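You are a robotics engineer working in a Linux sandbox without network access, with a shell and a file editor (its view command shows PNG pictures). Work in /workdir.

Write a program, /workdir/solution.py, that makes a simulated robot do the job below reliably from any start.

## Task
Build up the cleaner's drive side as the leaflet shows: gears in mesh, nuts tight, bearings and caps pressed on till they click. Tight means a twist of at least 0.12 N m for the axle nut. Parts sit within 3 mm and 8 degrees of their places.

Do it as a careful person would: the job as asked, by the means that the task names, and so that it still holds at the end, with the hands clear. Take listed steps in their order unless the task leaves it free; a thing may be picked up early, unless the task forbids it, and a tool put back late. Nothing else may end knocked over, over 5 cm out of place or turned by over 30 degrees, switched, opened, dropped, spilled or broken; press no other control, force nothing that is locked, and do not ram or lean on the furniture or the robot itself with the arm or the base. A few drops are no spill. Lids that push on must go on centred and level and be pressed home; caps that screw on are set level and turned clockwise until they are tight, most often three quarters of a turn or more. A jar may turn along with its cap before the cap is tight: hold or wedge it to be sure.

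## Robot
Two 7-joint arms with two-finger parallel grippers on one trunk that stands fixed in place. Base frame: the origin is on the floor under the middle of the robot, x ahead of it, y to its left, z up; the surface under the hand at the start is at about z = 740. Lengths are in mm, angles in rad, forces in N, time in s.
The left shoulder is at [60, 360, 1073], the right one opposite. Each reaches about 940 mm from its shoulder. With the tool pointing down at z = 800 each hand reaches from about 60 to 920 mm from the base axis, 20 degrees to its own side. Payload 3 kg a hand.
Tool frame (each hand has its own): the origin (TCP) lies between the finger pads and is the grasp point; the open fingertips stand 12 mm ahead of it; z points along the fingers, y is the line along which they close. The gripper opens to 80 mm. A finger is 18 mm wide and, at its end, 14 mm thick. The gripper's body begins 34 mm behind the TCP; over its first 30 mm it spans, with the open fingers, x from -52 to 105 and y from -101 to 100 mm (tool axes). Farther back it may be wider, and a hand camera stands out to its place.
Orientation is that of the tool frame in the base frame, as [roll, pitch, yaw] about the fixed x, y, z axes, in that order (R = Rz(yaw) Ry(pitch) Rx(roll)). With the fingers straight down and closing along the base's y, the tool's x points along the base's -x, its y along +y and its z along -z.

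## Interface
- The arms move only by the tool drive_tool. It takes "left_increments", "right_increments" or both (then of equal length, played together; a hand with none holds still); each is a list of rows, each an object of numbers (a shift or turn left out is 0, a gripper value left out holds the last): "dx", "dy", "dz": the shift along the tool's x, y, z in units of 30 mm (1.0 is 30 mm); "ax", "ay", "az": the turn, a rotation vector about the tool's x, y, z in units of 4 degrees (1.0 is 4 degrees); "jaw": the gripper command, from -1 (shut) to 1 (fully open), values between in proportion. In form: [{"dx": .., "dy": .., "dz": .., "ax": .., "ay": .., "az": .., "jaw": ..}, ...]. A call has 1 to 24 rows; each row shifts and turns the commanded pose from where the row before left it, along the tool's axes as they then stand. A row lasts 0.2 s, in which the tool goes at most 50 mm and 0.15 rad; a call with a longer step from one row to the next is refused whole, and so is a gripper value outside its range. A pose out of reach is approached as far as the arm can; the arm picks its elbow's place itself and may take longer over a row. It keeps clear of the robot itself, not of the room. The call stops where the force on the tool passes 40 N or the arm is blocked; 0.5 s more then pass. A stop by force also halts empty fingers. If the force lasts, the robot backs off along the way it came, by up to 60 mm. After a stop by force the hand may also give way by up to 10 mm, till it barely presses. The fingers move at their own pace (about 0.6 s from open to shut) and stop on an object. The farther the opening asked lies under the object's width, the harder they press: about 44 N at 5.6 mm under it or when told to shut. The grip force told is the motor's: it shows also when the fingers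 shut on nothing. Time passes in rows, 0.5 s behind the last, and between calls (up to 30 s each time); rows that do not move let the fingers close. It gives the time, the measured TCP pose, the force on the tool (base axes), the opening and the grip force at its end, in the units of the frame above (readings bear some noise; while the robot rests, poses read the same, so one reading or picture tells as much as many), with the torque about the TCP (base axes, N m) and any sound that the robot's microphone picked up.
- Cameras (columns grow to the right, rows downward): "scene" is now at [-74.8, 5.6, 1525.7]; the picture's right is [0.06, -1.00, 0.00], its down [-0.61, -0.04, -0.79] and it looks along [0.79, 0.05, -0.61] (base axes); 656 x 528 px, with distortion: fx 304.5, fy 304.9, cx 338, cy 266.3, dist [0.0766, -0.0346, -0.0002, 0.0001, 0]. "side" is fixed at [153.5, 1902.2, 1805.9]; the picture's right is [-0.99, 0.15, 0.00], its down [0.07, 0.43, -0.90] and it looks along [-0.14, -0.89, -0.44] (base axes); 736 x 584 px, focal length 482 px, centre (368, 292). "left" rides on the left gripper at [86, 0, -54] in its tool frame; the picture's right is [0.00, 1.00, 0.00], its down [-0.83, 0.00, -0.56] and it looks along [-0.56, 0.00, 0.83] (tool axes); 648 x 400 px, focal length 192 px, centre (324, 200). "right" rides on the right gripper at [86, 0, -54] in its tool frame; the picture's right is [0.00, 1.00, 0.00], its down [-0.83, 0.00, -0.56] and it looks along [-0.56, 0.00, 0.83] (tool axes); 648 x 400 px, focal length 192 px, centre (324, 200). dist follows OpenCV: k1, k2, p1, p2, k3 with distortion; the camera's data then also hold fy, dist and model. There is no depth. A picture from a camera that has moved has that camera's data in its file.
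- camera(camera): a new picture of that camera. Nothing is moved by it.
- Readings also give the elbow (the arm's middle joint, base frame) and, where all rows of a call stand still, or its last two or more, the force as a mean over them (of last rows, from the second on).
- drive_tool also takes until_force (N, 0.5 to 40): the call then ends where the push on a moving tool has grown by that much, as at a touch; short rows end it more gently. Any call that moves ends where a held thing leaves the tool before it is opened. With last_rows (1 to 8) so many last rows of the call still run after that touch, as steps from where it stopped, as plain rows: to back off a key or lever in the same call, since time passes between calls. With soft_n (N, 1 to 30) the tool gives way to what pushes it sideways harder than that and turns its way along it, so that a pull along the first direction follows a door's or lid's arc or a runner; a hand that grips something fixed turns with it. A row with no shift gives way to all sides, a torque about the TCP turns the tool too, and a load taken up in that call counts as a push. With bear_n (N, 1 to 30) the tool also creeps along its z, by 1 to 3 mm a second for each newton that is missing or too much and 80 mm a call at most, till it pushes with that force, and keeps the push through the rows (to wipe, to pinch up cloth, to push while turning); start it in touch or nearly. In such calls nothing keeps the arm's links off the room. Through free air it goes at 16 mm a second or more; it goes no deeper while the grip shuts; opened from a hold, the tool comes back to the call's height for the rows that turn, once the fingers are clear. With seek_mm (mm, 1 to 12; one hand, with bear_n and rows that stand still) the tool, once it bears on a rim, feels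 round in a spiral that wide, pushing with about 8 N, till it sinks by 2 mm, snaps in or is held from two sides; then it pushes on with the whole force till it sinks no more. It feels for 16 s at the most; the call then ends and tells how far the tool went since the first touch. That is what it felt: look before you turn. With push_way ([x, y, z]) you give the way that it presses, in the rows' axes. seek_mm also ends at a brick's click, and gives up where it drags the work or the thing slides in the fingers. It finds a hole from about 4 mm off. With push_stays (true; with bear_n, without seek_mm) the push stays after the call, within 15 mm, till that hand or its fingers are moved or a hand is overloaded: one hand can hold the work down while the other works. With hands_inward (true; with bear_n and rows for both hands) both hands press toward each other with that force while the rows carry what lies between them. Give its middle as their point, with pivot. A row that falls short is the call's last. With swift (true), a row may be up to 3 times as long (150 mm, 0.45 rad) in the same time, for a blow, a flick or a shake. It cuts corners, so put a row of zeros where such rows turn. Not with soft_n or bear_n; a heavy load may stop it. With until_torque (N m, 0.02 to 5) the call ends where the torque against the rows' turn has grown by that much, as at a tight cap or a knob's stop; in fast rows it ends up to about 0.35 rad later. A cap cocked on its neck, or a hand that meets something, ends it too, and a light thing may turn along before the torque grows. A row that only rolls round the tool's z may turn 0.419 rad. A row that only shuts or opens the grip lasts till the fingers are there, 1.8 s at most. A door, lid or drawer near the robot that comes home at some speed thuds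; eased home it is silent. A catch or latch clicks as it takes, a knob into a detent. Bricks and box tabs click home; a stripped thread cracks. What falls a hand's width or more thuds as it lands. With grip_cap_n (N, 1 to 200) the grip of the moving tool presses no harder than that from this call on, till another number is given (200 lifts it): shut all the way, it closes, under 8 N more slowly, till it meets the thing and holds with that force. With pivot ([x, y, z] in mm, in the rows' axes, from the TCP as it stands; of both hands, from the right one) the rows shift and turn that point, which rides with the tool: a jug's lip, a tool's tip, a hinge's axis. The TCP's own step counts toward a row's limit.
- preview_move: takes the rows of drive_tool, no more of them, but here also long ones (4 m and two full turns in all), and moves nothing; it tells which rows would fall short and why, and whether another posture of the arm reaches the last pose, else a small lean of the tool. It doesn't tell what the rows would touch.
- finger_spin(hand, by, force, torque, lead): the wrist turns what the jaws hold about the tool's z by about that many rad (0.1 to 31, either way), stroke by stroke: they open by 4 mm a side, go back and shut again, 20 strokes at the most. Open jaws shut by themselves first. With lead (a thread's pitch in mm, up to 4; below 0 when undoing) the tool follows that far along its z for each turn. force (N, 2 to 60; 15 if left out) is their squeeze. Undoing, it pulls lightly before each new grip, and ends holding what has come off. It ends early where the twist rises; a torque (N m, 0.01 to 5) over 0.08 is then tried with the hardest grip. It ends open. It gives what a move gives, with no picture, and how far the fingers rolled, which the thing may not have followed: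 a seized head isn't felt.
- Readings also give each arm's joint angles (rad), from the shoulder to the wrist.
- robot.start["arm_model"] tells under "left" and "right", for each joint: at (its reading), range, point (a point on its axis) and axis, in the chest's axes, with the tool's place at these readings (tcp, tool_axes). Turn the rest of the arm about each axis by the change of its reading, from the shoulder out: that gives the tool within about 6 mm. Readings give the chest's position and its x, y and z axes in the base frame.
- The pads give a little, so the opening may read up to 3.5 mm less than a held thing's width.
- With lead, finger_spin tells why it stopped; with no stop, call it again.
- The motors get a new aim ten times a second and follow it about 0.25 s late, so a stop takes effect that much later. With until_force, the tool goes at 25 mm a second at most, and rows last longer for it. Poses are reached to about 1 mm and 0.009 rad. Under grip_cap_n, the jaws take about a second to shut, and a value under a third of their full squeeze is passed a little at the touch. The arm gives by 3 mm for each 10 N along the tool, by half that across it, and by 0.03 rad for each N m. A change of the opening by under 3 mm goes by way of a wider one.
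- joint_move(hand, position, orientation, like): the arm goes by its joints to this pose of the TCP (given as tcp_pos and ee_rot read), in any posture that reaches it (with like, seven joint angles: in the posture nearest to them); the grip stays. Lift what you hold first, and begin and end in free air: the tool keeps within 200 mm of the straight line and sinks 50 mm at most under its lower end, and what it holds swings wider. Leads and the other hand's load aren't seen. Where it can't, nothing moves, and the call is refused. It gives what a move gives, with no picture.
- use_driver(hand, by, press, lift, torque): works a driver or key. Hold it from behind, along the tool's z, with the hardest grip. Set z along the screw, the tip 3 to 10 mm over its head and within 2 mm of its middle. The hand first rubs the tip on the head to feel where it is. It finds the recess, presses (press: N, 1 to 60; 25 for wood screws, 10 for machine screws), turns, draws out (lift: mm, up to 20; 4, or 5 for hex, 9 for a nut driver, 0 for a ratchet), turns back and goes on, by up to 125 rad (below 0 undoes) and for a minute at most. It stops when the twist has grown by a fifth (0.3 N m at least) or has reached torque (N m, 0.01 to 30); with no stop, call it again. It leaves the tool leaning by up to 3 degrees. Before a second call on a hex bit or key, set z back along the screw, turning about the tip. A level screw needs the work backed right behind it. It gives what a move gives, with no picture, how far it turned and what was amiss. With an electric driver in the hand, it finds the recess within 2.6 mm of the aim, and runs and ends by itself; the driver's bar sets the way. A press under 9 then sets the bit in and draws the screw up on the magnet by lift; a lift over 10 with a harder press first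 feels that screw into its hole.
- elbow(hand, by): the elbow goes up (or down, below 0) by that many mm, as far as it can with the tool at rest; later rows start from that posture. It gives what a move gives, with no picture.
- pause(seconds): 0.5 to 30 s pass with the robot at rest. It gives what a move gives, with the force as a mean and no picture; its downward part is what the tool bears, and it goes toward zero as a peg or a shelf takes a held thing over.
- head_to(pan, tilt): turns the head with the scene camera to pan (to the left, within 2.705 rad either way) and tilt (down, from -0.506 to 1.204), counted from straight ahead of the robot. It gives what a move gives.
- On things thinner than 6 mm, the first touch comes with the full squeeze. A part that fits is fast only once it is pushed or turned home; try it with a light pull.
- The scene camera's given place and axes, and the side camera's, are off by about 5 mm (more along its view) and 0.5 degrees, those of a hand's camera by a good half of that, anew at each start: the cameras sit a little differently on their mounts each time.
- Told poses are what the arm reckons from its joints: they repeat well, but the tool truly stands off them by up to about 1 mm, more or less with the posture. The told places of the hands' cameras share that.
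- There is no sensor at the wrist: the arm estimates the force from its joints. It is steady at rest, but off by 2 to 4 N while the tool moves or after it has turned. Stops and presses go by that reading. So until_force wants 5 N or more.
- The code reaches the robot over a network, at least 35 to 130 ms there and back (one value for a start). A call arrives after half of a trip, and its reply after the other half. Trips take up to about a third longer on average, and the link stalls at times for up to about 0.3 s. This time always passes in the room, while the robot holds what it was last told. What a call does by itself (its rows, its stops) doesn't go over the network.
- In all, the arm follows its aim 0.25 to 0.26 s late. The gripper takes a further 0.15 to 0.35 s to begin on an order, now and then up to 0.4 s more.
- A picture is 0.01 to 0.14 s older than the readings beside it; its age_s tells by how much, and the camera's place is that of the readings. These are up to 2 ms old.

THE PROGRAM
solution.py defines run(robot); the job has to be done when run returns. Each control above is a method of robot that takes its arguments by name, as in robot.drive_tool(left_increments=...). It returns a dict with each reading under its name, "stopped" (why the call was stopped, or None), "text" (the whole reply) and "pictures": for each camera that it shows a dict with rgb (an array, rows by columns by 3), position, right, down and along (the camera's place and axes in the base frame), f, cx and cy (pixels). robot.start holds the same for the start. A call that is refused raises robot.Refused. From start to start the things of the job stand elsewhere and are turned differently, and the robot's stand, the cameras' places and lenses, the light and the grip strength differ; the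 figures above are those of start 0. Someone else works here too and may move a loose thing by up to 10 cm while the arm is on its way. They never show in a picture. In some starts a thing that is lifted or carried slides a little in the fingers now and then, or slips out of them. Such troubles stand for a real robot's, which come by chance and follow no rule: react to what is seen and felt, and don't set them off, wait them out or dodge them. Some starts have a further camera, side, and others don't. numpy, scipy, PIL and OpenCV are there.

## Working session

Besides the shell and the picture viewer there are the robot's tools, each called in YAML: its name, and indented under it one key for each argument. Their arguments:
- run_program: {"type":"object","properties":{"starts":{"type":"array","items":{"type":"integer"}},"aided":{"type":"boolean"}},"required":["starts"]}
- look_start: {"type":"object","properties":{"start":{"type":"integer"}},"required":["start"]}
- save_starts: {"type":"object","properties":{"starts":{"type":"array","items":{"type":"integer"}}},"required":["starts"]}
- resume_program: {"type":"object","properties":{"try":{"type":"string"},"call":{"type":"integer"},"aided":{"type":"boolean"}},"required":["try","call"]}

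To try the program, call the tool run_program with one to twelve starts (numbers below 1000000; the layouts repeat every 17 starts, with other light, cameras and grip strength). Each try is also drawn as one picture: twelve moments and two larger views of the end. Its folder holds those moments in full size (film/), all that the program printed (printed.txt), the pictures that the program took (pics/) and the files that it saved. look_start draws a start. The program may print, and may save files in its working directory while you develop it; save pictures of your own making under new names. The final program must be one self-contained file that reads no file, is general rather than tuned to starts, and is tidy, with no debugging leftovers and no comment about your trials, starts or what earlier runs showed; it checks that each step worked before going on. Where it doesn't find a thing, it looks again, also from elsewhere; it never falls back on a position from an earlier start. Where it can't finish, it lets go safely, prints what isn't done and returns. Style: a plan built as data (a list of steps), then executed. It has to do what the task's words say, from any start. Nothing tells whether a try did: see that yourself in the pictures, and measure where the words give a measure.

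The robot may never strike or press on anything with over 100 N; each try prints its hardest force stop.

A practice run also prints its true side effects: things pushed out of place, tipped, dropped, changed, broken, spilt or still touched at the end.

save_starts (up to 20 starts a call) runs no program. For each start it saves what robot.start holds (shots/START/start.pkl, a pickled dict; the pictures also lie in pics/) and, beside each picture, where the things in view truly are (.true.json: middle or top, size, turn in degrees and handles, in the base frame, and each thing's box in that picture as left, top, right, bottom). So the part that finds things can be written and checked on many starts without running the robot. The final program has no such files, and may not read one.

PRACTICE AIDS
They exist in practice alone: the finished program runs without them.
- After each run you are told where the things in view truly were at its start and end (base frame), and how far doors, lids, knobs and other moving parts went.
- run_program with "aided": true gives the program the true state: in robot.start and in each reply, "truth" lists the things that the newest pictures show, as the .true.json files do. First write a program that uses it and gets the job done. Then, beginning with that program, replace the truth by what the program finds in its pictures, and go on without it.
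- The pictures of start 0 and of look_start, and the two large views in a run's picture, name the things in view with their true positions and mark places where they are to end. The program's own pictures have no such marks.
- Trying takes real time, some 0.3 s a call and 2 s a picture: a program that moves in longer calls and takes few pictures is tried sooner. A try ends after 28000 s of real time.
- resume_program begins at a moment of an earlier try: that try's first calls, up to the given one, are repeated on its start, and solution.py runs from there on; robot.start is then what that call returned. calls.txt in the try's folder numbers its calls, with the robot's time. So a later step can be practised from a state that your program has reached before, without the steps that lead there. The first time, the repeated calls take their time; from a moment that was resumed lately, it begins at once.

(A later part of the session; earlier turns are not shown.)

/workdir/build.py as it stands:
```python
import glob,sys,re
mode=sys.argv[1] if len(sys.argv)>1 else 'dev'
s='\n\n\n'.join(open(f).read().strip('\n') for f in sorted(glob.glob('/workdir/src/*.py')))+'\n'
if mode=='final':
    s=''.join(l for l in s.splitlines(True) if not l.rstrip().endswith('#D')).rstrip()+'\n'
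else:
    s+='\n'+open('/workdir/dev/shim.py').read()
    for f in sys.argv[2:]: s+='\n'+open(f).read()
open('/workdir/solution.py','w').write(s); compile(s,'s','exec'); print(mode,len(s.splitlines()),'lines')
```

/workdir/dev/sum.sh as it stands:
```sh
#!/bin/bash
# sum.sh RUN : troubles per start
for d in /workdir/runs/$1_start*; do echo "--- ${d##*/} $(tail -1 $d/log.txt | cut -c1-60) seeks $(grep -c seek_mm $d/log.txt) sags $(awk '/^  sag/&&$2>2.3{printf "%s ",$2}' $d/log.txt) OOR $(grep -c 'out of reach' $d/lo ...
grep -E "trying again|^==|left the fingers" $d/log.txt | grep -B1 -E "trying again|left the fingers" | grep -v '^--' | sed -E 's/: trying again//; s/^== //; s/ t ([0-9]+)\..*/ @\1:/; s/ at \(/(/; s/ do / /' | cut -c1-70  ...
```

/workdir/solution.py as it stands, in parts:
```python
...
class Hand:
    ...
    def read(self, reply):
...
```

```bash
cd /workdir && grep -h "seek_mm" runs/0[23]*/log.txt | grep -E "touch: \[[^]]*, -[2-9][0-9]\.[0-9]\]" | sed -E 's/ q \[[^]]*\]//' | cut -c1-230 | head -30; grep -c "passed its limit" runs/0[23]*/log.txt | grep -v ":0"; ls runs/032_start512*/; grep -i -h "hardest" runs/032_start512*/*.txt | head
```

```text
    r 410.4 [753.7  -29.9   38.15] [109.    0.2] f [-0.9, -1.8, 1.1] w 17.0 {'bear_n': 8, 'seek_mm': 3} the right tool went since the first touch: [-2.3, -0.4, -46.1] | stopped in row 3 (right hand): it sank and bears again, or is
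    r 1260.2 [ 747.6  -285.6    30.85] [89.5 -0.2] f [-2.3, -0.5, 1.1] w 31.8 {'bear_n': 8, 'seek_mm': 3} the right tool went since the first touch: [-1.5, 0.1, -23.3] | stopped in row 3 (right hand): it sank and bears again, or i
    r 318.2 [ 714.1  -133.5    38.15] [186.    0.2] f [-2.2, -1.6, -0.1] w 17.6 {'bear_n': 8, 'seek_mm': 3} the right tool went since the first touch: [-0.6, -0.5, -38.6] | stopped in row 3 (right hand): the force on the tool pass
    r 627.5 [ 714.6  -132.5    65.45] [91.5 -0.1] f [-0.8, 1.0, -0.7] w 37.4 {'bear_n': 8, 'seek_mm': 3} the right tool went since the first touch: [-0.1, -0.2, -43.0] | stopped in row 3 (right hand): it sank and bears again, or i
    l 393.4 [716.7  166.7   37.95] [-50.8   0. ] f [-0.2, 0.9, 1.6] w 17.0 {'bear_n': 8, 'seek_mm': 3} the left tool went since the first touch: [-1.4, -0.1, -38.9] | stopped in row 3 (left hand): the force on the tool passed its 
    r 447.8 [ 724.3 -150.5   38.8] [189.5   0. ] f [0.4, 1.3, 0.1] w 17.0 {'bear_n': 8, 'seek_mm': 3} the right tool went since the first touch: [-0.3, -0.6, -37.8] | stopped in row 3 (right hand): it sank and bears again, or is h
    l 327.2 [747.  -16.3  37.8] [75.7 -0.1] f [-0.5, 0.1, 2.5] w 17.3 {'bear_n': 8, 'seek_mm': 3} the left tool went since the first touch: [-1.2, 0.8, -39.5] | stopped in row 3 (left hand): it sank and bears again, or is held fro
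    r 421.3 [724.5 -35.3  38.3] [179.9  -0. ] f [-0.8, 2.0, 2.1] w 17.4 {'bear_n': 8, 'seek_mm': 3} the right tool went since the first touch: [-1.5, -2.1, -45.9] | stopped in row 3 (right hand): it sank and bears again, or is hel
    r 234.6 [730.4   -7.3   38.05] [-51.2  -0. ] f [1.2, -0.7, 0.9] w 17.0 {'bear_n': 8, 'seek_mm': 3} the right tool went since the first touch: [-0.2, -1.3, -38.1] | stopped in row 3 (right hand): it sank and bears again, or is 
    l 268.5 [731.4  176.    38.05] [69.8 -0.1] f [-1.4, 0.5, 2.3] w 17.2 {'bear_n': 8, 'seek_mm': 3} the left tool went since the first touch: [-0.9, 0.8, -39.8] | stopped in row 3 (left hand): it sank and bears again, or is held 
    r 413.1 [730.4   -7.    75.55] [-45.3  -0.1] f [0.1, -1.6, 1.1] w 38.0 {'bear_n': 8, 'seek_mm': 3} the right tool went since the first touch: [-0.4, -1.0, -33.1] | stopped in row 3 (right hand): it sank and bears again, or is 
    l 397.1 [737.5 -14.   38.5] [63.3  0. ] f [-1.7, -0.5, 1.0] w 17.4 {'bear_n': 8, 'seek_mm': 3} the left tool went since the first touch: [-1.0, 0.7, -38.4] | stopped in row 3 (left hand): it sank and bears again, or is held fr
    r 271.1 [ 741.4  -178.9    38.45] [136.1  -0.1] f [0.7, -0.7, 2.9] w 17.6 {'bear_n': 8, 'seek_mm': 3} the right tool went since the first touch: [-1.8, -1.0, -45.6] | stopped in row 3 (right hand): it sank and bears again, or 
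    r 428.1 [ 737.   -179.7    75.75] [101.    0.2] f [-1.2, -0.6, 3.2] w 37.8 {'bear_n': 8, 'seek_mm': 3} the right tool went since the first touch: [-0.8, -0.1, -33.1] | stopped in row 3 (right hand): it sank and bears again, or
    r 586.0 [723.9  -33.9   38.65] [110.1  -0.1] f [-2.6, 0.2, 1.7] w 17.3 {'bear_n': 8, 'seek_mm': 3} the right tool went since the first touch: [-1.4, -0.9, -45.9] | hardest press of base, trunk or arm so far: 38 N | stopped in 
    r 271.1 [740.4  -28.2   37.75] [-54.5  -0.1] f [-0.4, 1.2, 0.8] w 17.3 {'bear_n': 8, 'seek_mm': 3} the right tool went since the first touch: [-0.9, -1.2, -37.8] | stopped in row 3 (right hand): it sank and bears again, or is 
    r 299.3 [ 727.5  -209.5    37.65] [-54.7  -0. ] f [-0.6, 0.1, 2.8] w 16.8 {'bear_n': 8, 'seek_mm': 3} the right tool went since the first touch: [-1.2, -1.3, -47.1] | stopped in row 3 (right hand): it sank and bears again, or 
    r 461.2 [726.5 -15.2  38.1] [201.5  -0.1] f [-0.3, -0.4, -1.5] w 16.8 {'bear_n': 8, 'seek_mm': 3} the right tool went since the first touch: [-0.2, -0.1, -39.3] | stopped in row 3 (right hand): it sank and bears again, or is h
    l 299.3 [607.4  29.9  37.7] [-191.4   -0.1] f [-0.3, 1.6, 0.2] w 17.2 {'bear_n': 8, 'seek_mm': 3} the left tool went since the first touch: [-0.7, 0.7, -39.8] | stopped in row 3 (left hand): it sank and bears again, or is held
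    r 338.7 [ 736.   -171.4    38.15] [-60.3   0.1] f [-0.2, -1.4, 0.9] w 17.4 {'bear_n': 8, 'seek_mm': 3} the right tool went since the first touch: [-0.9, 0.2, -38.8] | stopped in row 3 (right hand): it sank and bears again, or 
    l 371.1 [737.1   11.8   37.95] [49.8  0.3] f [0.0, 0.8, 1.1] w 17.1 {'bear_n': 8, 'seek_mm': 3} the left tool went since the first touch: [-0.7, 0.2, -38.1] | stopped in row 3 (left hand): it sank and bears again, or is held f
    r 495.3 [ 735.9  -171.2    75.75] [95.4 -0. ] f [-1.4, -0.1, 3.0] w 37.4 {'bear_n': 8, 'seek_mm': 3} the right tool went since the first touch: [-1.4, 0.0, -33.5] | stopped in row 3 (right hand): it sank and bears again, or is
    r 716.9 [729.2  -5.   38.1] [180.1  -0. ] f [1.1, 0.0, 2.0] w 17.4 {'bear_n': 8, 'seek_mm': 3} the right tool went since the first touch: [0.0, -1.5, -39.1] | stopped in row 3 (right hand): it sank and bears again, or is held 
    r 346.3 [ 730.8 -164.7   37.8] [-51.9   0.2] f [-0.9, -0.1, 3.4] w 17.5 {'bear_n': 8, 'seek_mm': 3} the right tool went since the first touch: [-1.0, -0.7, -38.5] | stopped in row 3 (right hand): the force on the tool passed i
    r 395.4 [731.5 -19.4  38.2] [-70.6  -0.2] f [-0.5, 0.2, 0.9] w 16.8 {'bear_n': 8, 'seek_mm': 3} the right tool went since the first touch: [-0.9, -0.2, -38.7] | stopped in row 3 (right hand): it sank and bears again, or is hel
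    l 437.2 [731.1 164.4  38.3] [-150.2   -0. ] f [0.2, -0.7, 0.5] w 16.8 {'bear_n': 8, 'seek_mm': 3} the left tool went since the first touch: [-0.5, 0.2, -38.4] | stopped in row 3 (left hand): it sank and bears again, or is held
runs/020_start111/log.txt:1
runs/020_start112/log.txt:1
runs/020_start116/log.txt:1
runs/023_start300/log.txt:1
runs/032_start512/log.txt:1
calls.txt
film
film.png
log.txt
pics
pics.pkl
printed.txt
solution.py
states.pkl
```

```bash
cd /workdir && for f in $(grep -l "hardest press" runs/0[123]*/log.txt); do echo $f; grep -m1 -B2 "hardest press" $f | sed -E 's/ q \[[^]]*\]//' | cut -c1-260; done | head -60; cat runs/032_start512/printed.txt | tail -5
```

```text
runs/024_start416/log.txt
  pick cap left [914.71 169.92] 0.0 cost 237.68720140806366
    l 447.0 [911.7  169.2   33.15] [-190.  -44.] f [0.7, 1.7, -0.8] w 26.9  
    l 448.3 [916.3  169.6   33.15] [-190.  -44.] f [0.0, 1.0, -1.4] w 26.9 {'until_force': 10} the left forearm leant on something, up to 41 N | hardest press of base, trunk or arm so far: 38 N | stopped in row 4 (left hand): the arm was blocked (forearm on so
The drive side is built up.
```

```bash
cd /workdir && grep -n "table_points\|hand.table\|\.table =" dev/fake.py | head; time timeout 570 python3 dev/fake.py 'range(0,17)' 2>&1 | tail -25 | cut -c1-220
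```

```text
0 R The drive side is built up. picks 24 t 808 carry [25. 51. 84.] hits 0 [] [] 15 wrist [(-35, -7, 14)]
1 R The drive side is built up. picks 24 t 809 carry [25. 61. 84.] hits 0 [] [] 17 wrist [(-35, 4, 21)]
2 R The drive side is built up. picks 23 t 803 carry [25. 61. 84.] hits 1 [('bad put', 'small gear', array([ 560.  , -100.  ,  742.09]))] [] 18 wrist [(-44, -3, 14)]
3 R The drive side is built up. picks 24 t 812 carry [25. 55. 84.] hits 0 [] [] 18 wrist []
4 R The drive side is built up. picks 21 t 760 carry [25. 61. 84.] hits 0 [] [] 13 wrist []
5 R The drive side is built up. picks 27 t 939 carry [25. 46. 82.] hits 0 [] [] 18 wrist []
6 R The drive side is built up. picks 23 t 816 carry [25. 61. 84.] hits 0 [] [] 16 wrist []
7 R The drive side is built up. picks 21 t 767 carry [25. 63. 84.] hits 0 [] [] 14 wrist []
8 R The drive side is built up. picks 26 t 875 carry [25. 56. 84.] hits 1 [('bad put', 'cover', array([ 600.  , -120.  ,  746.32]))] [] 21 wrist [(-44, -18, 17), (-40, 17, 13), (-44, 10, 12)]
9 R The drive side is built up. picks 21 t 784 carry [25. 51. 84.] hits 0 [] [] 14 wrist []
10 R The drive side is built up. picks 22 t 789 carry [25. 56. 84.] hits 0 [] [] 15 wrist [(-35, 3, 13)]
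11 R The drive side is built up. picks 21 t 777 carry [25. 51. 84.] hits 0 [] [] 16 wrist [(-44, -3, 14), (-44, -7, 19)]
12 R The drive side is built up. picks 25 t 851 carry [25. 50. 84.] hits 0 [] [] 16 wrist []
13 R The drive side is built up. picks 21 t 780 carry [25. 63. 84.] hits 1 [('bad put', 'wheel', array([670.  , 370.  , 744.78]))] [] 11 wrist []
14 R The drive side is built up. picks 25 t 858 carry [25. 61. 84.] hits 0 [] [] 16 wrist [(-35, 0, 24)]
15 R The drive side is built up. picks 23 t 789 carry [25. 49. 82.] hits 1 [('bad put', 'wheel', array([620.  , 130.  , 744.78]))] [] 14 wrist [(-35, -4, 18)]
16 R The drive side is built up. picks 23 t 826 carry [25. 56. 84.] hits 0 [] [] 12 wrist []
real	4m23.919s
user	4m23.470s
sys	0m0.255s
```

```bash
cd /workdir && python3 build.py final && cp solution.py dev/final_033.py && grep -nE '.{121,}' solution.py | head; python3 build.py dev && python3 -c "import ast;ast.parse(open('solution.py').read())" && wc -l solution.py && ls runs | tail -3
```

```text
final 2094 lines
dev 2166 lines
2166 solution.py
032_start514
032_start515
032_start516
```

run_program:
  starts: [508,517,518,519,520,521]

```text
start 508: the program ran to its end; ended at 1276 s after 524 calls; force stops 1, the hardest at 40 N; side effects: none; picture: runs/033_start508/film.png
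truly, at the start (base frame, mm): cleaner side frame middle [795.0, -82.0, 776.0], turned -90.0 degrees; white pinion middle [545.0, -65.0, 746.0], turned 33.0 degrees; large idler gear middle [635.0, -206.0, 746.0], turned -112.0 degrees; small idler gear middle [557.0, -172.0, 746.0], turned -172.0 degrees; axle spacer middle [680.0, 176.0, 744.0], turned -32.0 degrees; drive wheel middle [944.0, 253.0, 761.0], turned 66.0 degrees; bumper roller middle [783.0, 262.0, 749.0], turned 33.0 degrees; axle spacer middle [901.0, -121.0, 744.0], turned 132.0 degrees; drive wheel middle [872.0, -370.0, 761.0], turned -61.0 degrees; bumper roller middle [691.0, -348.0, 749.0], turned 100.0 degrees; gear cover middle [642.0, -68.0, 751.0], turned -103.0 degrees; sealed bearing middle [786.0, 420.0, 744.0], turned -37.0 degrees; axle nut middle [740.0, 187.0, 747.0], turned -4.0 degrees; sealed bearing middle [595.0, -479.0, 744.0], turned 66.0 degrees; axle nut middle [713.0, -469.0, 747.0], turned 41.0 degrees; push cap middle [540.0, -405.0, 746.0], turned 71.0 degrees
truly, at the end (base frame, mm): cleaner side frame middle [734.0, -74.0, 776.0], turned -92.0 degrees; large idler gear middle [734.0, -39.0, 765.0], turned -61.0 degrees; small idler gear middle [733.0, -114.0, 765.0], turned -144.0 degrees; drive wheel middle [737.0, 17.0, 780.0], turned 68.0 degrees; bumper roller middle [739.0, 89.0, 763.0], turned -79.0 degrees; drive wheel middle [731.0, -164.0, 780.0], turned -65.0 degrees; bumper roller middle [729.0, -237.0, 763.0], turned -171.0 degrees; gear cover middle [734.0, -79.0, 787.0], turned -92.0 degrees; sealed bearing middle [737.0, 17.0, 800.0], turned 31.0 degrees; axle nut middle [736.0, 17.0, 812.0], turned 158.0 degrees; sealed bearing middle [731.0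, -164.0, 800.0], turned 66.0 degrees; axle nut middle [731.0, -165.0, 812.0], turned -177.0 degrees; push cap middle [691.0, -77.0, 792.0], turned 70.0 degrees; push cap middle [739.0, 89.0, 780.0], turned -32.0 degrees; push cap middle [728.0, -237.0, 779.0], turned 155.0 degrees; push cap middle [775.0, -80.0, 791.0], turned 1.0 degrees
The drive side is built up.

start 517: the program ran to its end; ended at 1246 s after 496 calls; force stops 0; side effects: none; picture: runs/033_start517/film.png
truly, at the start (base frame, mm): cleaner side frame middle [802.0, -29.0, 776.0], turned -92.0 degrees; white pinion middle [611.0, -172.0, 746.0], turned 107.0 degrees; large idler gear middle [615.0, -434.0, 746.0], turned 17.0 degrees; small idler gear middle [681.0, -94.0, 746.0], turned 128.0 degrees; axle spacer middle [568.0, 151.0, 744.0], turned -128.0 degrees; drive wheel middle [816.0, 272.0, 761.0], turned 71.0 degrees; bumper roller middle [625.0, 119.0, 749.0], turned -97.0 degrees; axle spacer middle [809.0, -241.0, 744.0], turned 138.0 degrees; drive wheel middle [713.0, -342.0, 761.0], turned 88.0 degrees; bumper roller middle [811.0, -436.0, 749.0], turned 130.0 degrees; gear cover middle [589.0, -9.0, 751.0], turned 157.0 degrees; sealed bearing middle [703.0, 80.0, 744.0], turned 170.0 degrees; axle nut middle [673.0, 358.0, 747.0], turned -90.0 degrees; sealed bearing middle [696.0, -228.0, 744.0], turned -31.0 degrees; axle nut middle [814.0, -314.0, 747.0], turned 131.0 degrees; push cap middle [623.0, -244.0, 746.0], turned -101.0 degrees
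truly, at the end (base frame, mm): cleaner side frame middle [721.0, 54.0, 776.0], turned -85.0 degrees; large idler gear middle [718.0, 90.0, 765.0], turned -92.0 degrees; small idler gear middle [724.0, 14.0, 765.0], turned -9.0 degrees; drive wheel middle [713.0, 145.0, 780.0], turned 77.0 degrees; bumper roller middle [707.0, 216.0, 763.0], turned 177.0 degrees; drive wheel middle [729.0, -36.0, 780.0], turned 53.0 degrees; bumper roller middle [734.0, -109.0, 763.0], turned 155.0 degrees; gear cover middle [722.0, 49.0, 787.0], turned 95.0 degrees; sealed bearing middle [713.0, 145.0, 800.0], turned 174.0 degrees; axle nut middle [713.0, 144.0, 812.0], turned 58.0 degrees; sealed bearing middle [729.0, -36.0, 800.0], turned -66.0 degrees; axle nut middle [729.0, -37.0, 812.0], turned -80.0 degrees; push cap middle [680.0, 45.0, 791.0], turned -117.0 degrees; push cap middle [707.0, 216.0, 779.0], turned -124.0 degrees; push cap middle [735.0, -109.0, 779.0], turned -130.0 degrees; push cap middle [763.0, 53.0, 792.0], turned -55.0 degrees
The drive side is built up.

start 518: the program ran to its end; ended at 1389 s after 559 calls; force stops 0; side effects: none; picture: runs/033_start518/film.png
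truly, at the start (base frame, mm): cleaner side frame middle [774.0, 55.0, 776.0], turned -89.0 degrees; white pinion middle [659.0, 80.0, 746.0], turned 131.0 degrees; large idler gear middle [654.0, 163.0, 746.0], turned 173.0 degrees; small idler gear middle [767.0, 296.0, 746.0], turned -105.0 degrees; axle spacer middle [597.0, 26.0, 744.0], turned -44.0 degrees; drive wheel middle [912.0, 428.0, 761.0], turned -148.0 degrees; bumper roller middle [644.0, 302.0, 749.0], turned 167.0 degrees; axle spacer middle [693.0, -278.0, 744.0], turned 158.0 degrees; drive wheel middle [810.0, -230.0, 761.0], turned -90.0 degrees; bumper roller middle [854.0, -324.0, 749.0], turned 11.0 degrees; gear cover middle [895.0, -84.0, 751.0], turned -180.0 degrees; sealed bearing middle [643.0, 234.0, 744.0], turned 37.0 degrees; axle nut middle [628.0, 376.0, 747.0], turned 117.0 degrees; sealed bearing middle [698.0, -340.0, 744.0], turned -119.0 degrees; axle nut middle [634.0, -219.0, 747.0], turned 119.0 degrees; push cap middle [688.0, -227.0, 746.0], turned -174.0 degrees
truly, at the end (base frame, mm): cleaner side frame middle [723.0, 54.0, 776.0], turned -89.0 degrees; white pinion middle [723.0, 49.0, 765.0], turned 92.0 degrees; large idler gear middle [723.0, 89.0, 765.0], turned 171.0 degrees; small idler gear middle [724.0, 14.0, 765.0], turned -126.0 degrees; drive wheel middle [722.0, 145.0, 780.0], turned -135.0 degrees; bumper roller middle [720.0, 217.0, 763.0], turned 77.0 degrees; drive wheel middle [724.0, -37.0, 780.0], turned -131.0 degrees; bumper roller middle [725.0, -109.0, 763.0], turned 141.0 degrees; gear cover middle [723.0, 49.0, 787.0], turned 91.0 degrees; sealed bearing middle [722.0, 145.0, 800.0], turned 38.0 degrees; axle nut middle [722.0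, 145.0, 812.0], turned -100.0 degrees; sealed bearing middle [724.0, -37.0, 800.0], turned -148.0 degrees; axle nut middle [724.0, -37.0, 812.0], turned -127.0 degrees; push cap middle [725.0, -109.0, 780.0], turned 118.0 degrees; push cap middle [765.0, 49.0, 791.0], turned 29.0 degrees; push cap middle [681.0, 48.0, 792.0], turned 162.0 degrees
truly, parts that move: white spares box lid flap turns from 90 (shut) to 0 (open) degrees: 0 at the start, 0 to 0 on the way, 0 at the end; white spares box right lid wing turns from 90 (shut) to 0 (open) degrees: 0 at the start, 0 to 0 on the way, 0 at the end
The drive side is built up.

start 519: the program ran to its end; ended at 1334 s after 546 calls; force stops 0; side effects: none; picture: runs/033_start519/film.png
truly, at the start (base frame, mm): cleaner side frame middle [799.0, 14.0, 776.0], turned -94.0 degrees; white pinion middle [663.0, 258.0, 746.0], turned 65.0 degrees; large idler gear middle [622.0, -225.0, 746.0], turned 5.0 degrees; small idler gear middle [582.0, 451.0, 746.0], turned -7.0 degrees; axle spacer middle [631.0, 143.0, 744.0], turned 2.0 degrees; drive wheel middle [807.0, 341.0, 761.0], turned -169.0 degrees; bumper roller middle [633.0, 315.0, 749.0], turned -96.0 degrees; axle spacer middle [720.0, -419.0, 744.0], turned -159.0 degrees; drive wheel middle [877.0, -278.0, 761.0], turned -59.0 degrees; bumper roller middle [630.0, -83.0, 749.0], turned -32.0 degrees; gear cover middle [650.0, 26.0, 751.0], turned 138.0 degrees; sealed bearing middle [698.0, 197.0, 744.0], turned -173.0 degrees; axle nut middle [648.0, 494.0, 747.0], turned 28.0 degrees; sealed bearing middle [653.0, -405.0, 744.0], turned 46.0 degrees; axle nut middle [780.0, -240.0, 747.0], turned 132.0 degrees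; push cap middle [586.0, -337.0, 746.0], turned 148.0 degrees
truly, at the end (base frame, mm): cleaner side frame middle [718.0, -50.0, 776.0], turned -95.0 degrees; white pinion middle [718.0, -55.0, 765.0], turned 25.0 degrees; large idler gear middle [722.0, -15.0, 765.0], turned 42.0 degrees; small idler gear middle [715.0, -90.0, 765.0], turned 118.0 degrees; drive wheel middle [726.0, 40.0, 780.0], turned 174.0 degrees; bumper roller middle [732.0, 112.0, 763.0], turned 169.0 degrees; drive wheel middle [710.0, -141.0, 780.0], turned -48.0 degrees; bumper roller middle [704.0, -213.0, 763.0], turned 54.0 degrees; gear cover middle [718.0, -55.0, 787.0], turned 85.0 degrees; sealed bearing middle [726.0, 40.0, 800.0], turned -132.0 degrees; axle nut middle [726.0, 40.0, 812.0], turned -162.0 degrees; sealed bearing middle [710.0, -141.0, 800.0], turned 40.0 degrees; axle nut middle [710.0, -141.0, 812.0], turned -89.0 degrees; push cap middle [704.0, -213.0, 779.0], turned -147.0 degrees; push cap middle [733.0, 112.0, 779.0], turned -151.0 degrees; push cap middle [760.0, -59.0, 792.0], turned 119.0 degrees
The drive side is built up.

start 520: the program ran to its end; ended at 1302 s after 528 calls; force stops 0; side effects: none; picture: runs/033_start520/film.png
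truly, at the start (base frame, mm): cleaner side frame middle [773.0, 57.0, 776.0], turned -91.0 degrees; white pinion middle [618.0, 305.0, 746.0], turned 51.0 degrees; large idler gear middle [646.0, -74.0, 746.0], turned -108.0 degrees; small idler gear middle [594.0, 440.0, 746.0], turned 180.0 degrees; axle spacer middle [811.0, 275.0, 744.0], turned 162.0 degrees; drive wheel middle [801.0, 352.0, 761.0], turned -96.0 degrees; bumper roller middle [706.0, 378.0, 749.0], turned 85.0 degrees; axle spacer middle [671.0, 152.0, 744.0], turned -104.0 degrees; drive wheel middle [716.0, -221.0, 761.0], turned 35.0 degrees; bumper roller middle [583.0, -204.0, 749.0], turned 75.0 degrees; gear cover middle [605.0, 25.0, 751.0], turned -99.0 degrees; sealed bearing middle [895.0, 161.0, 744.0], turned -166.0 degrees; axle nut middle [892.0, 339.0, 747.0], turned 36.0 degrees; sealed bearing middle [563.0, -291.0, 744.0], turned -100.0 degrees; axle nut middle [623.0, -324.0, 747.0], turned 126.0 degrees; push cap middle [812.0, -283.0, 746.0], turned 54.0 degrees
truly, at the end (base frame, mm): cleaner side frame middle [724.0, 81.0, 776.0], turned -82.0 degrees; large idler gear middle [719.0, 116.0, 765.0], turned 179.0 degrees; small idler gear middle [730.0, 41.0, 765.0], turned 44.0 degrees; drive wheel middle [711.0, 171.0, 780.0], turned -80.0 degrees; bumper roller middle [700.0, 242.0, 763.0], turned 3.0 degrees; drive wheel middle [738.0, -9.0, 780.0], turned -23.0 degrees; bumper roller middle [748.0, -80.0, 763.0], turned 174.0 degrees; gear cover middle [726.0, 77.0, 787.0], turned -82.0 degrees; sealed bearing middle [711.0, 171.0, 800.0], turned -130.0 degrees; axle nut middle [711.0, 171.0, 812.0], turned 140.0 degrees; sealed bearing middle [738.0, -9.0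, 800.0], turned -155.0 degrees; axle nut middle [738.0, -9.0, 812.0], turned -144.0 degrees; push cap middle [749.0, -80.0, 779.0], turned 50.0 degrees; push cap middle [701.0, 242.0, 780.0], turned 161.0 degrees; push cap middle [684.0, 70.0, 792.0], turned 10.0 degrees; push cap middle [767.0, 82.0, 791.0], turned 13.0 degrees
The drive side is built up.

start 521: the program ran to its end; ended at 1308 s after 534 calls; force stops 0; side effects: none; picture: runs/033_start521/film.png
truly, at the start (base frame, mm): cleaner side frame middle [735.0, -28.0, 776.0], turned 174.0 degrees; white pinion middle [931.0, 216.0, 746.0], turned 54.0 degrees; large idler gear middle [661.0, -190.0, 746.0], turned -73.0 degrees; small idler gear middle [811.0, 259.0, 746.0], turned 122.0 degrees; axle spacer middle [816.0, 327.0, 744.0], turned 44.0 degrees; drive wheel middle [646.0, 513.0, 761.0], turned -4.0 degrees; bumper roller middle [639.0, 299.0, 749.0], turned 32.0 degrees; axle spacer middle [814.0, -161.0, 744.0], turned 98.0 degrees; drive wheel middle [818.0, -238.0, 761.0], turned 180.0 degrees; bumper roller middle [644.0, -273.0, 749.0], turned -51.0 degrees; gear cover middle [676.0, 155.0, 751.0], turned 107.0 degrees; sealed bearing middle [734.0, 264.0, 744.0], turned -145.0 degrees; axle nut middle [811.0, 119.0, 747.0], turned 107.0 degrees; sealed bearing middle [726.0, -221.0, 744.0], turned -108.0 degrees; axle nut middle [558.0, -325.0, 747.0], turned -7.0 degrees; push cap middle [709.0, -334.0, 746.0], turned 51.0 degrees
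truly, at the end (base frame, mm): cleaner side frame middle [662.0, -27.0, 776.0], turned 136.0 degrees; white pinion middle [658.0, -24.0, 765.0], turned -103.0 degrees; large idler gear middle [687.0, -52.0, 765.0], turned -107.0 degrees; small idler gear middle [633.0, 0.0, 765.0], turned 172.0 degrees; drive wheel middle [596.0, 35.0, 780.0], turned 1.0 degrees; bumper roller middle [544.0, 85.0, 763.0], turned -85.0 degrees; drive wheel middle [727.0, -90.0, 780.0], turned -177.0 degrees; bumper roller middle [780.0, -140.0, 763.0], turned 86.0 degrees; gear cover middle [658.0, -24.0, 787.0], turned 136.0 degrees; sealed bearing middle [596.0, 35.0, 800.0], turned -148.0 degrees; axle nut middle [596.0, 35.0, 812.0], turned -112.0 degrees; sealed bearing middle [727.0, -90.0, 800.0], turned -100.0 degrees; axle nut middle [727.0, -90.0, 812.0], turned 136.0 degrees; push cap middle [629.0, -54.0, 791.0], turned 140.0 degrees; push cap middle [687.0, 6.0, 791.0], turned 48.0 degrees; push cap middle [780.0, -140.0, 779.0], turned -29.0 degrees
The drive side is built up.
```

```bash
cd /workdir; bash dev/sum.sh 033 500; grep -h "passed its limit" runs/033_start*/log.txt | sed -E 's/ q \[[^]]*\]//' | cut -c1-250
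```

```text
--- 033_start508 The drive side is built up. seeks 8 sags 6.75  OOR 0 stops 1
--- 033_start517 The drive side is built up. seeks 6 sags  OOR 0 stops 0
--- 033_start518 The drive side is built up. seeks 5 sags  OOR 0 stops 0
--- 033_start519 The drive side is built up. seeks 11 sags  OOR 0 stops 0
10 wheel(-90.9, 0) @510: the wheel did not come between the fingers 
--- 033_start520 The drive side is built up. seeks 6 sags  OOR 0 stops 0
--- 033_start521 The drive side is built up. seeks 6 sags  OOR 0 stops 0
15 roller(163, 0) @1000: the roller slipped from the fingers 
    r 102.2 [ 551.  -329.9   12.9] [0. 0.] f [0.4, -0.5, 1.6] w 4.2 {'until_force': 6} stopped in row 24 (right hand): the force on the tool passed its limit at 40 N (the readings are from after the stop); the commanded pose is now the measured one
```

View /workdir/runs/033_start508/film.png

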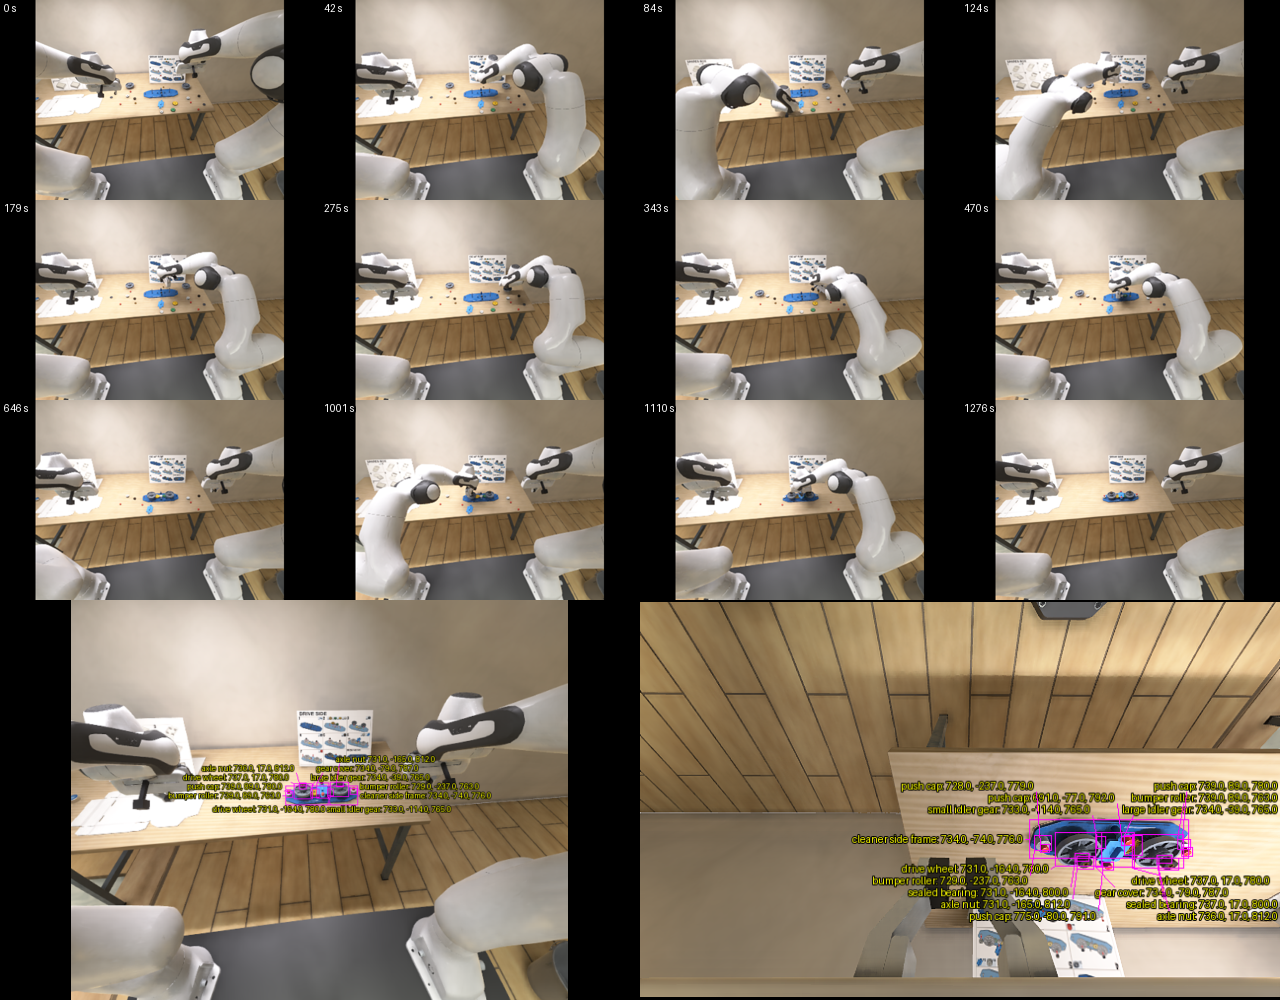

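```bash
cd /workdir && grep -B4 -A4 "passed its limit" runs/033_start508/log.txt | sed -E 's/ q \[[^]]*\]//' | cut -c1-230; echo; for s in 517 518 519 520 521; do grep -B3 "^  table" runs/033_start$s/log.txt | sed -E 's/ q \[[^]]*\]//' | cut -c1-130; done; grep -B3 -A8 "sag 6.75" runs/033_start508/log.txt | sed -E 's/ q \[[^]]*\]//' | cut -c1-170
```

```text
    l 88.1 [549.9  59.8  42. ] [-0.2 -0.1] f [-1.5, -0.7, 0.5] w 0.0  
    r 89.9 [ 481.  -430.2  280.3] [0. 0.] f [-0.7, -1.8, -0.8] w 0.0  
    l 93.7 [477.9 430.5 279.8] [0. 0.] f [-1.0, -0.8, -0.3] w 0.0  
    r 96.9 [ 550.2 -329.3   34.2] [0. 0.] f [0.7, -1.5, -2.5] w 0.0  
    r 102.2 [ 551.  -329.9   12.9] [0. 0.] f [0.4, -0.5, 1.6] w 4.2 {'until_force': 6} stopped in row 24 (right hand): the force on the tool passed its limit at 40 N (the readings are from after the stop); the commanded pose is no
    r 103.5 [ 550.9 -329.9   12.6] [-0.2 -0.1] f [1.7, 0.3, 0.3] w 0.0 {'until_force': 6} stopped in row 4 (right hand): the force on the tool changed by as much as was asked; the commanded pose now lies on the row's line, as far 
  table right 740.1
    r 104.6 [ 550.4 -330.4   42.3] [-0.2 -0.1] f [-1.0, 1.5, -1.9] w 0.0  
    r 107.8 [ 480.1 -429.7  280. ] [0. 0.] f [-0.7, -0.4, -1.3] w 0.0  

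    l 70.8 [550.6 310.6  33.9] [-0.  0.] f [-1.1, 1.1, -1.2] w 0.0  
    l 76.2 [550.9 310.3  12.9] [-0.  0.] f [1.2, 0.1, 0.9] w 0.0 {'until_force': 6} stopped in row 24 (left hand): the force on th
    l 77.6 [550.7 310.   12.9] [0.1 0.1] f [1.0, -0.3, -0.6] w 0.0 {'until_force': 6} stopped in row 4 (left hand): the force on t
  table left 740.4
--
    r 87.3 [ 549.8 -369.2   34.3] [0. 0.] f [0.3, -1.7, -1.8] w 0.0  
    r 93.0 [ 550.  -369.7   12.8] [0. 0.] f [-0.2, 0.0, 1.1] w 0.0 {'until_force': 6} stopped in row 24 (right hand): the force on
    r 94.4 [ 550.  -369.7   12.8] [0.  0.1] f [-0.3, -0.5, -0.4] w 0.0 {'until_force': 6} stopped in row 4 (right hand): the force
  table right 740.3
    l 79.5 [550.4  79.2  12.5] [-0.  0.] f [-2.2, -1.4, 3.8] w 0.0 {'until_force': 6} 
    l 81.0 [550.3  79.3  12.6] [-0.  0.] f [-0.7, 1.4, -0.4] w 0.0 {'until_force': 6} stopped in row 4 (left hand): the force on t
    l 82.4 [550.3  79.2  12.6] [-0.1  0. ] f [-0.7, -0.1, 1.8] w 0.0 {'until_force': 6} stopped in row 4 (left hand): the force on
  table left 740.1
--
    r 97.3 [ 550.4 -340.4   12.7] [0. 0.] f [-1.6, -1.8, 4.6] w 0.0 {'until_force': 6} 
    r 98.5 [ 550.4 -340.4   12.7] [0. 0.] f [-1.3, -0.7, 0.9] w 0.0 {'until_force': 6} stopped in row 3 (right hand): the force on
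    r 99.8 [ 550.3 -340.4   12.7] [0.1 0.1] f [-0.6, 1.0, 0.1] w 0.0 {'until_force': 6} stopped in row 3 (right hand): the force o
  table right 740.2
    l 71.0 [550.   59.3  34.6] [-0.  0.] f [-0.6, 0.5, 0.3] w 0.0  
    l 76.8 [550.2  59.8  12.1] [-0.  0.] f [-0.9, -0.4, 0.4] w 0.0 {'until_force': 6} stopped in row 24 (left hand): the force on 
    l 78.2 [550.2  59.8  12.1] [ 0.  -0.2] f [1.1, -0.3, 0.4] w 0.0 {'until_force': 6} stopped in row 4 (left hand): the force on 
  table left 739.6
--
    r 90.8 [ 550.1 -409.5   34. ] [0. 0.] f [1.4, 0.0, 0.3] w 0.0  
    r 96.2 [ 549.2 -409.7   12.2] [0. 0.] f [1.0, -0.9, 1.4] w 0.0 {'until_force': 6} stopped in row 24 (right hand): the force on
    r 97.7 [ 549.  -409.7   12.2] [0.1 0.1] f [-0.8, 1.2, 0.4] w 0.0 {'until_force': 6} stopped in row 4 (right hand): the force o
  table right 739.7
    l 72.2 [549.8 110.2  34.4] [-0.  0.] f [0.2, 0.0, 0.7] w 0.0  
    l 77.6 [550.  110.2  12.5] [-0.  0.] f [-0.1, 0.1, 1.4] w 0.0 {'until_force': 6} stopped in row 24 (left hand): the force on t
    l 79.1 [549.9 110.1  12.6] [-0.1  0. ] f [-0.7, -0.4, 0.4] w 0.0 {'until_force': 6} stopped in row 4 (left hand): the force on
  table left 740.1
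--
    r 93.5 [ 549.4 -130.    34.4] [0. 0.] f [-0.8, 0.1, 0.9] w 0.0  
    r 99.3 [ 550.4 -129.5   12.2] [0. 0.] f [2.0, 0.6, 0.3] w 0.0 {'until_force': 6} stopped in row 24 (right hand): the force on 
    r 100.7 [ 550.3 -129.6   12.3] [0.2 0. ] f [0.1, -0.3, -0.6] w 0.0 {'until_force': 6} stopped in row 4 (right hand): the force
  table right 739.8
    l 71.2 [549.6  79.8  34.1] [-10.   0.] f [0.8, -1.9, 0.6] w 0.0  
    l 76.7 [550.   80.1  12.5] [-10.   0.] f [-0.8, 0.0, 1.8] w 0.0 {'until_force': 6} stopped in row 24 (left hand): the force on
    l 78.1 [549.9  80.1  12.5] [-9.9 -0.2] f [0.5, 1.1, -0.3] w 0.0 {'until_force': 6} stopped in row 4 (left hand): the force on 
  table left 740.0
--
    r 91.0 [ 549.6 -249.9   33.8] [0. 0.] f [0.8, 1.7, 2.9] w 0.0  
    r 96.7 [ 550.5 -249.4   12.1] [0. 0.] f [-1.1, -1.1, -0.3] w 0.0 {'until_force': 6} stopped in row 24 (right hand): the force 
    r 98.0 [ 550.4 -249.4   12.1] [0.1 0.2] f [0.2, -0.3, -0.2] w 0.0 {'until_force': 6} stopped in row 4 (right hand): the force 
  table right 739.6
  station cap at (5, -42) 86.2619519927564 [692.75 -78.23 801.4    2.94   0.  ]
    r 1250.9 [693.4  -78.4   75.35] [168.2   0. ] f [-0.3, 1.0, -1.4] w 15.4  
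  pic 80 mount<do
  sag 6.75
    r 1252.0 [693.4  -78.4   75.45] [168.2   0. ] f [-1.9, 2.5, -1.7] w 15.4  
    r 1252.9 [692.3  -78.1   75.75] [168.2   0. ] f [-2.1, 1.4, -1.2] w 15.4  
  lined up [ 0.46 -0.11]
    r 1254.5 [693.1  -77.9   61.85] [168.2   0. ] f [0.1, 0.0, -0.7] w 15.4 {'until_force': 9} 
  fed 0.402099296949018
    r 1255.7 [693.   -77.9   61.85] [168.2   0. ] f [0.8, -0.1, -0.3] w 21.4  
    r 1256.8 [692.9  -77.9   79.25] [168.2   0. ] f [-0.5, -0.8, -1.8] w 21.4  
    r 1258.0 [692.9  -77.9   79.25] [168.2   0. ] f [0.3, -0.8, -1.0] w 0.0  
```

```bash
cd /workdir && python3 build.py final && cmp solution.py dev/final_033.py; grep -nE '.{121,}' solution.py; grep -nE '#D|pickle|open\(|truth|mark\(self|keep\(self|TODO|start [0-9]|run [0-9]' solution.py; grep -n "print(" solution.py; grep -nE "#" solution.py | cut -c1-150; python3 -m pyflakes solution.py 2>&1 | head; diff dev/final_027.py solution.py | head -220
```

```text
final 2094 lines
1884:            print(f'the {step.name} left the fingers over its pin')
2064:                print(f'{trouble}: trying again')
2090:        print('Not done: ' + '; '.join(left) if left else 'The drive side is built up.')
104:# ------------------------------------------------------------------ the things of the job
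113:    grip_low: float         # height of the fingertips over its foot when it is gripped
114:    face: float             # height of the face by which it is recognised
116:    zones: tuple = ()       # (inner radius, outer radius, look or number of teeth) on that face
117:    rings: tuple = ()       # (radius, height) of its sharp circular edges
118:    bulk: tuple = ()        # (x, y, top, radius) of cylinders that hold it, if one will not do
119:    fold: int = 0           # how many turns fit its place; 0 if any does
120:    stack: tuple = ()       # (radius, foot, top) of its true shape, if that is not the same both ways up
186:# The frame's own axes: u along it, toward the small gear, and v across it.
195:# What stands on the plate, as cylinders: (place, radius, foot, top).
229:# ------------------------------------------------------------------ the plan
234:    place: tuple            # in the frame's axes
235:    entry: float            # height of the part's foot where it meets its pin,
236:    let_go: float           # where the fingers leave it
237:    seat: float             # and where it is home
238:    turn: float = 0.0       # of a tooth, or of the cover's ears, from the frame's long axis
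260:# ------------------------------------------------------------------ pictures
262:FIELD = np.array([(470, -660), (1050, 660)])    # the corners of what the arms can reach of the table
346:# ------------------------------------------------------------------ fitting shapes to edges
351:    tangents: np.ndarray    # counter-clockwise round the thing, as the camera sees it
352:    blue: np.ndarray        # which of them have blue on their inside and none on their outside
535:# ------------------------------------------------------------------ finding things on the table
665:# ------------------------------------------------------------------ finding what has fallen
667:PATCH = 48                  # half the side of the patch in which a silhouette is matched, in its pixels
779:    floors = np.add(floors, (0, 2 * bool(kind.teeth)))      # on edge, a gear stands on the tips of its teeth
795:# ------------------------------------------------------------------ the hands
798:TIP, TIP_AT_TOUCH = 12, 12.5    # from the TCP to the fingertips
799:CRUISE = 100                # height of the empty hand's TCP over the table, clear of all parts
801:LEAST_BEND = -0.27          # of the wrist; below 0 the fingers point higher than the forearm
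805:TRIM = 0.6                  # the share of a miss that the next move makes up for
835:# A finger's cross-sections, as (z, half width, thickness).
840:# The end of the right forearm, in the axes of a tool whose x points to the wrist; it juts out toward the other arm.
878:    placement: np.ndarray   # of the part's foot, in the tool's axes
880:    pitch: float            # of the hand, when the part is level
893:        self.correction = np.zeros(6)       # of the camera's told place
894:        self.middle = np.zeros(3)           # the point between the fingers, in the tool's told axes
1098:# ------------------------------------------------------------------ what is known of the table
1100:ROOM = 12                   # a gap that is wide enough not to mind
1101:STEEP = 0.45                # the pitch from which the wrist hangs low enough to meet things
1102:BACK_LEAN = 0.2             # what stands behind the parts leans back at least this much
1112:        self.back = None        # (y, x) of the line behind which the table isn't free
1113:        self.extent = None      # outline round all things as they first stood: surely on the table
1269:# ------------------------------------------------------------------ looking, fetching and making room
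1271:SURVEY_SPOTS = (560, 400), (790, 400), (770, 120), (560, 120)   # of the left hand; the right one's mirror them
1273:LOOK_ASIDE, LOOK_OVER = 55, 90      # where the TCP is when the camera looks down on a point
1275:CARRY, CLIMB = 25, 14               # a load's least height over the table, and its climb in half a row
1276:FINGER_ROOM = 11                    # how much wider than a part the fingers open to take it
1299:    # -------- moving through free air
1334:        slack = 2.5 if hand.load else 0     # a load is set down by feel
1341:    # -------- looking
1481:    # -------- taking and putting down
1609:    # -------- bringing the frame within reach
1703:# ------------------------------------------------------------------ getting back what has fallen
1706:WIDE_LOOK = 120             # height of the TCP for a first look round
1800:# ------------------------------------------------------------------ fitting the parts
1802:TRIES, PATIENCE = 10, 3600  # how often a step is tried, and till what time
1803:SURE_SAG = 2.3              # a slide in the fingers that the camera tells for sure
1804:SLACK = {'': 2.5, 'press': 1.5, 'tighten': 6}   # how far over its let-go height a part may stop, by its finish
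1805:SEATED = 3.3                # how far the fingertips may find it off its seat
1816:    # -------- into the hand
1868:    # -------- onto the pin
1910:    # -------- making it fast and checking it
2027:    # -------- going through the plan
python3.13: No module named pyflakes
89a90,94
> def square(middle, half):
>     """An area, given by its two corners."""
>     return middle + np.array([[-half], [half]])
> 
> 
145c150
<                    zones=((5, 6.3, 'round'), (8.2, 9.5, 'round'), (6.3, 8.3, 'brass'), (11, 15, 'wood')),
---
>                    zones=((5, 6.3, 'round'), (8.2, 9.5, 'round'), (6.3, 8.3, 'shiny'), (11, 15, 'wood')),
258a264
> LEAST_SCORES = {'cover': 0.6, 'large gear': 0.6, 'wheel': 0.3}
283a290
>     brass = ramp(red, -0.3, -0.18) * ramp(red, 0.45, 0.3) * ramp(yellow + 0.5 * light.clip(0), 0.02, 0.2)
289c296,297
<         'brass': ramp(red, -0.3, -0.18) * ramp(red, 0.45, 0.3) * ramp(yellow + 0.5 * light.clip(0), 0.02, 0.2),
---
>         'brass': brass,
>         'shiny': np.maximum(brass, 0.8 * ramp(light, 0.05, 0.15) * ramp(red + yellow, -0.05, -0.15)),
299c307
<     def __init__(self, picture, told_mount, correction, opening, table):
---
>     def __init__(self, picture, told_mount, correction, opening, table_points):
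313c321
<         pixels = self.project(at_height(FIELD_CORE, table))
---
>         pixels = self.project(table_points)
542a551,553
>     def could_be(self, other):
>         return self.name == other.name and length(self.xy - other.xy) < 25
> 
620c631
<         if part.score > (0.6 if part.name in ('cover', 'large gear') else 0.4) and not any(map(part.clashes, parts)):
---
>         if part.score > LEAST_SCORES.get(part.name, 0.4) and not any(map(part.clashes, parts)):
767a779
>     floors = np.add(floors, (0, 2 * bool(kind.teeth)))      # on edge, a gear stands on the tips of its teeth
879c891,892
<         self.table, self.load = TABLE_GUESS, None
---
>         self.table, self.table_points = TABLE_GUESS, at_height(FIELD_CORE, TABLE_GUESS)
>         self.load = None
1055,1056c1068,1076
<         """Goes straight down to z, or till it feels the force; tells how far it stays over z."""
<         self.follow(poses_between(self.pose, with_z(self.pose, z), step), until_force=force)
---
>         """Goes straight down to z, or till it feels the force; tells how far it stays over z.
> 
>         The force is only an estimate, so a touch counts once it is felt twice at one height.
>         """
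>         felt_at = math.inf
>         while not self.follow(poses_between(self.pose, with_z(self.pose, z), step), until_force=force):
>             if self.position[2] > felt_at - 1:
>                 break
>             felt_at = self.position[2]
1075c1095
<         return View(picture, self.told_mount, self.correction, self.width, self.table)
---
>         return View(picture, self.told_mount, self.correction, self.width, self.table_points)
1141a1162,1174
>     def beside_frame(self, part):
>         return outside_frame(self.in_frame(part.xy)) > part.kind.core - 4
> 
>     def lacking(self, name):
>         return sum(thing.name == name for thing in self.loose + self.fitted) < KINDS[name].count
> 
>     def list_anew(self, parts):
>         """Takes the clearest of the parts that were seen for the loose ones."""
>         self.loose = []
>         for part in sorted(filter(self.beside_frame, parts), key=lambda part: -part.score):
>             if self.lacking(part.name) and not any(map(part.clashes, self.loose)):
>                 self.loose.append(part)
> 
1144c1177
<         parts = [p for p in parts if outside_frame(self.in_frame(p.xy)) > p.kind.core - 4]
---
>         parts = list(filter(self.beside_frame, parts))
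1201a1235,1239
>     def spots(self, step, margin=0):
>         """Places that are surely on the table, with that margin."""
>         spots = grid(*(np.arange(low, high, step) for low, high in FIELD.T)).reshape(-1, 2)
>         return spots[outside_by(self.extent, spots) < -margin]
> 
1207,1208c1245
<         spots = grid(*(np.arange(low, high, 10) for low, high in FIELD.T)).reshape(-1, 2)
<         spots = spots[outside_by(self.extent, spots) < -part.kind.radius]
---
>         spots = self.spots(10, part.kind.radius)
1334c1371
<         """Lists the loose parts anew from views of the whole table."""
---
>         """Lists the loose parts anew from views of the whole table; if some are lacking, from each view alone too."""
1337,1338c1374,1379
<         place.loose = []
<         place.note(find_parts(views, FIELD, place.table))
---
>         found = find_parts(views, FIELD, place.table)
>         place.list_anew(found)
>         if any(map(place.lacking, KINDS)):
>             for view in views:
>                 found += find_parts([view], square(view.eye[:2], 260).clip(*FIELD), place.table)
>             place.list_anew(found)
1350c1391,1394
<         place.table = place.frame[2, 3] = np.mean([self.touch_table(hand) for hand in self.hands])
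---
>         heights = [self.touch_table(hand) for hand in self.hands]
>         if np.ptp(heights) > 3:
>             raise Trouble('the hands felt the table at different heights')
>         place.table = place.frame[2, 3] = np.mean(heights)
1352c1396
<             hand.table = place.table
---
>             hand.table, hand.table_points = place.table, at_height(place.spots(6)[None], place.table)
1358,1359c1402,1403
<         probe = Part('cap', hand.position[:2])
<         spots, room = self.place.free_spots(probe)
---
>         """The table's height, as a hand feels it on its own side."""
>         spots, room = self.place.free_spots(Part('cap', hand.position[:2]), [lambda spots: hand.sign * spots[:, 1]])
1422c1466
<         """Looks at a part from close by; returns it with its exact place and turn."""
---
>         """Looks at a part from above, or from aside if glare hides it; returns it with its exact place and turn."""
1424c1468,1473
<         view = self.look_at(hand, part.xy, part.kind.face, yaw).without(place.fitted_bodies())
---
>         aside = unit(yaw + math.pi / 2)
>         for xy in (part.xy, part.xy - math.copysign(60, aside @ unit(hand.heading(part.xy))) * aside):
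>             view = self.look_at(hand, xy, part.kind.face, yaw).without(place.fitted_bodies())
>             found = find_parts([view], square(part.xy, 130), place.table)
>             if any(map(part.could_be, found)):
>                 break
1426d1474
<         found = find_parts([view], part.xy + np.array([(-130, -130), (130, 130)]), place.table)
1428c1476
<         same = [new for new in place.loose if new.name == part.name and length(new.xy - part.xy) < 25]
---
>         same = list(filter(part.could_be, place.loose))
1687c1735
<         blobs = find_blobs(views, signs, point[:2] + np.array([(-60, -60), (60, 60)]), place.table, kind)
---
>         blobs = find_blobs(views, signs, square(point[:2], 60), place.table, kind)
1696c1744
<             area, known = xy + np.array([(-170, -170), (170, 170)]) if near else FIELD, place.coloured_bodies()
---
>             area, known = square(xy, 170) if near else FIELD, place.coloured_bodies()
1951,1952c1999,2000
<         square = apply(self.place.seat(step), at_height(grid(span, span), KINDS['spacer'].height))
<         share = colours(sample(view.tint, view.project(square)))['brass'].mean()
---
>         patch = apply(self.place.seat(step), at_height(grid(span, span), KINDS['spacer'].height))
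>         share = colours(sample(view.tint, view.project(patch)))['brass'].mean()
```

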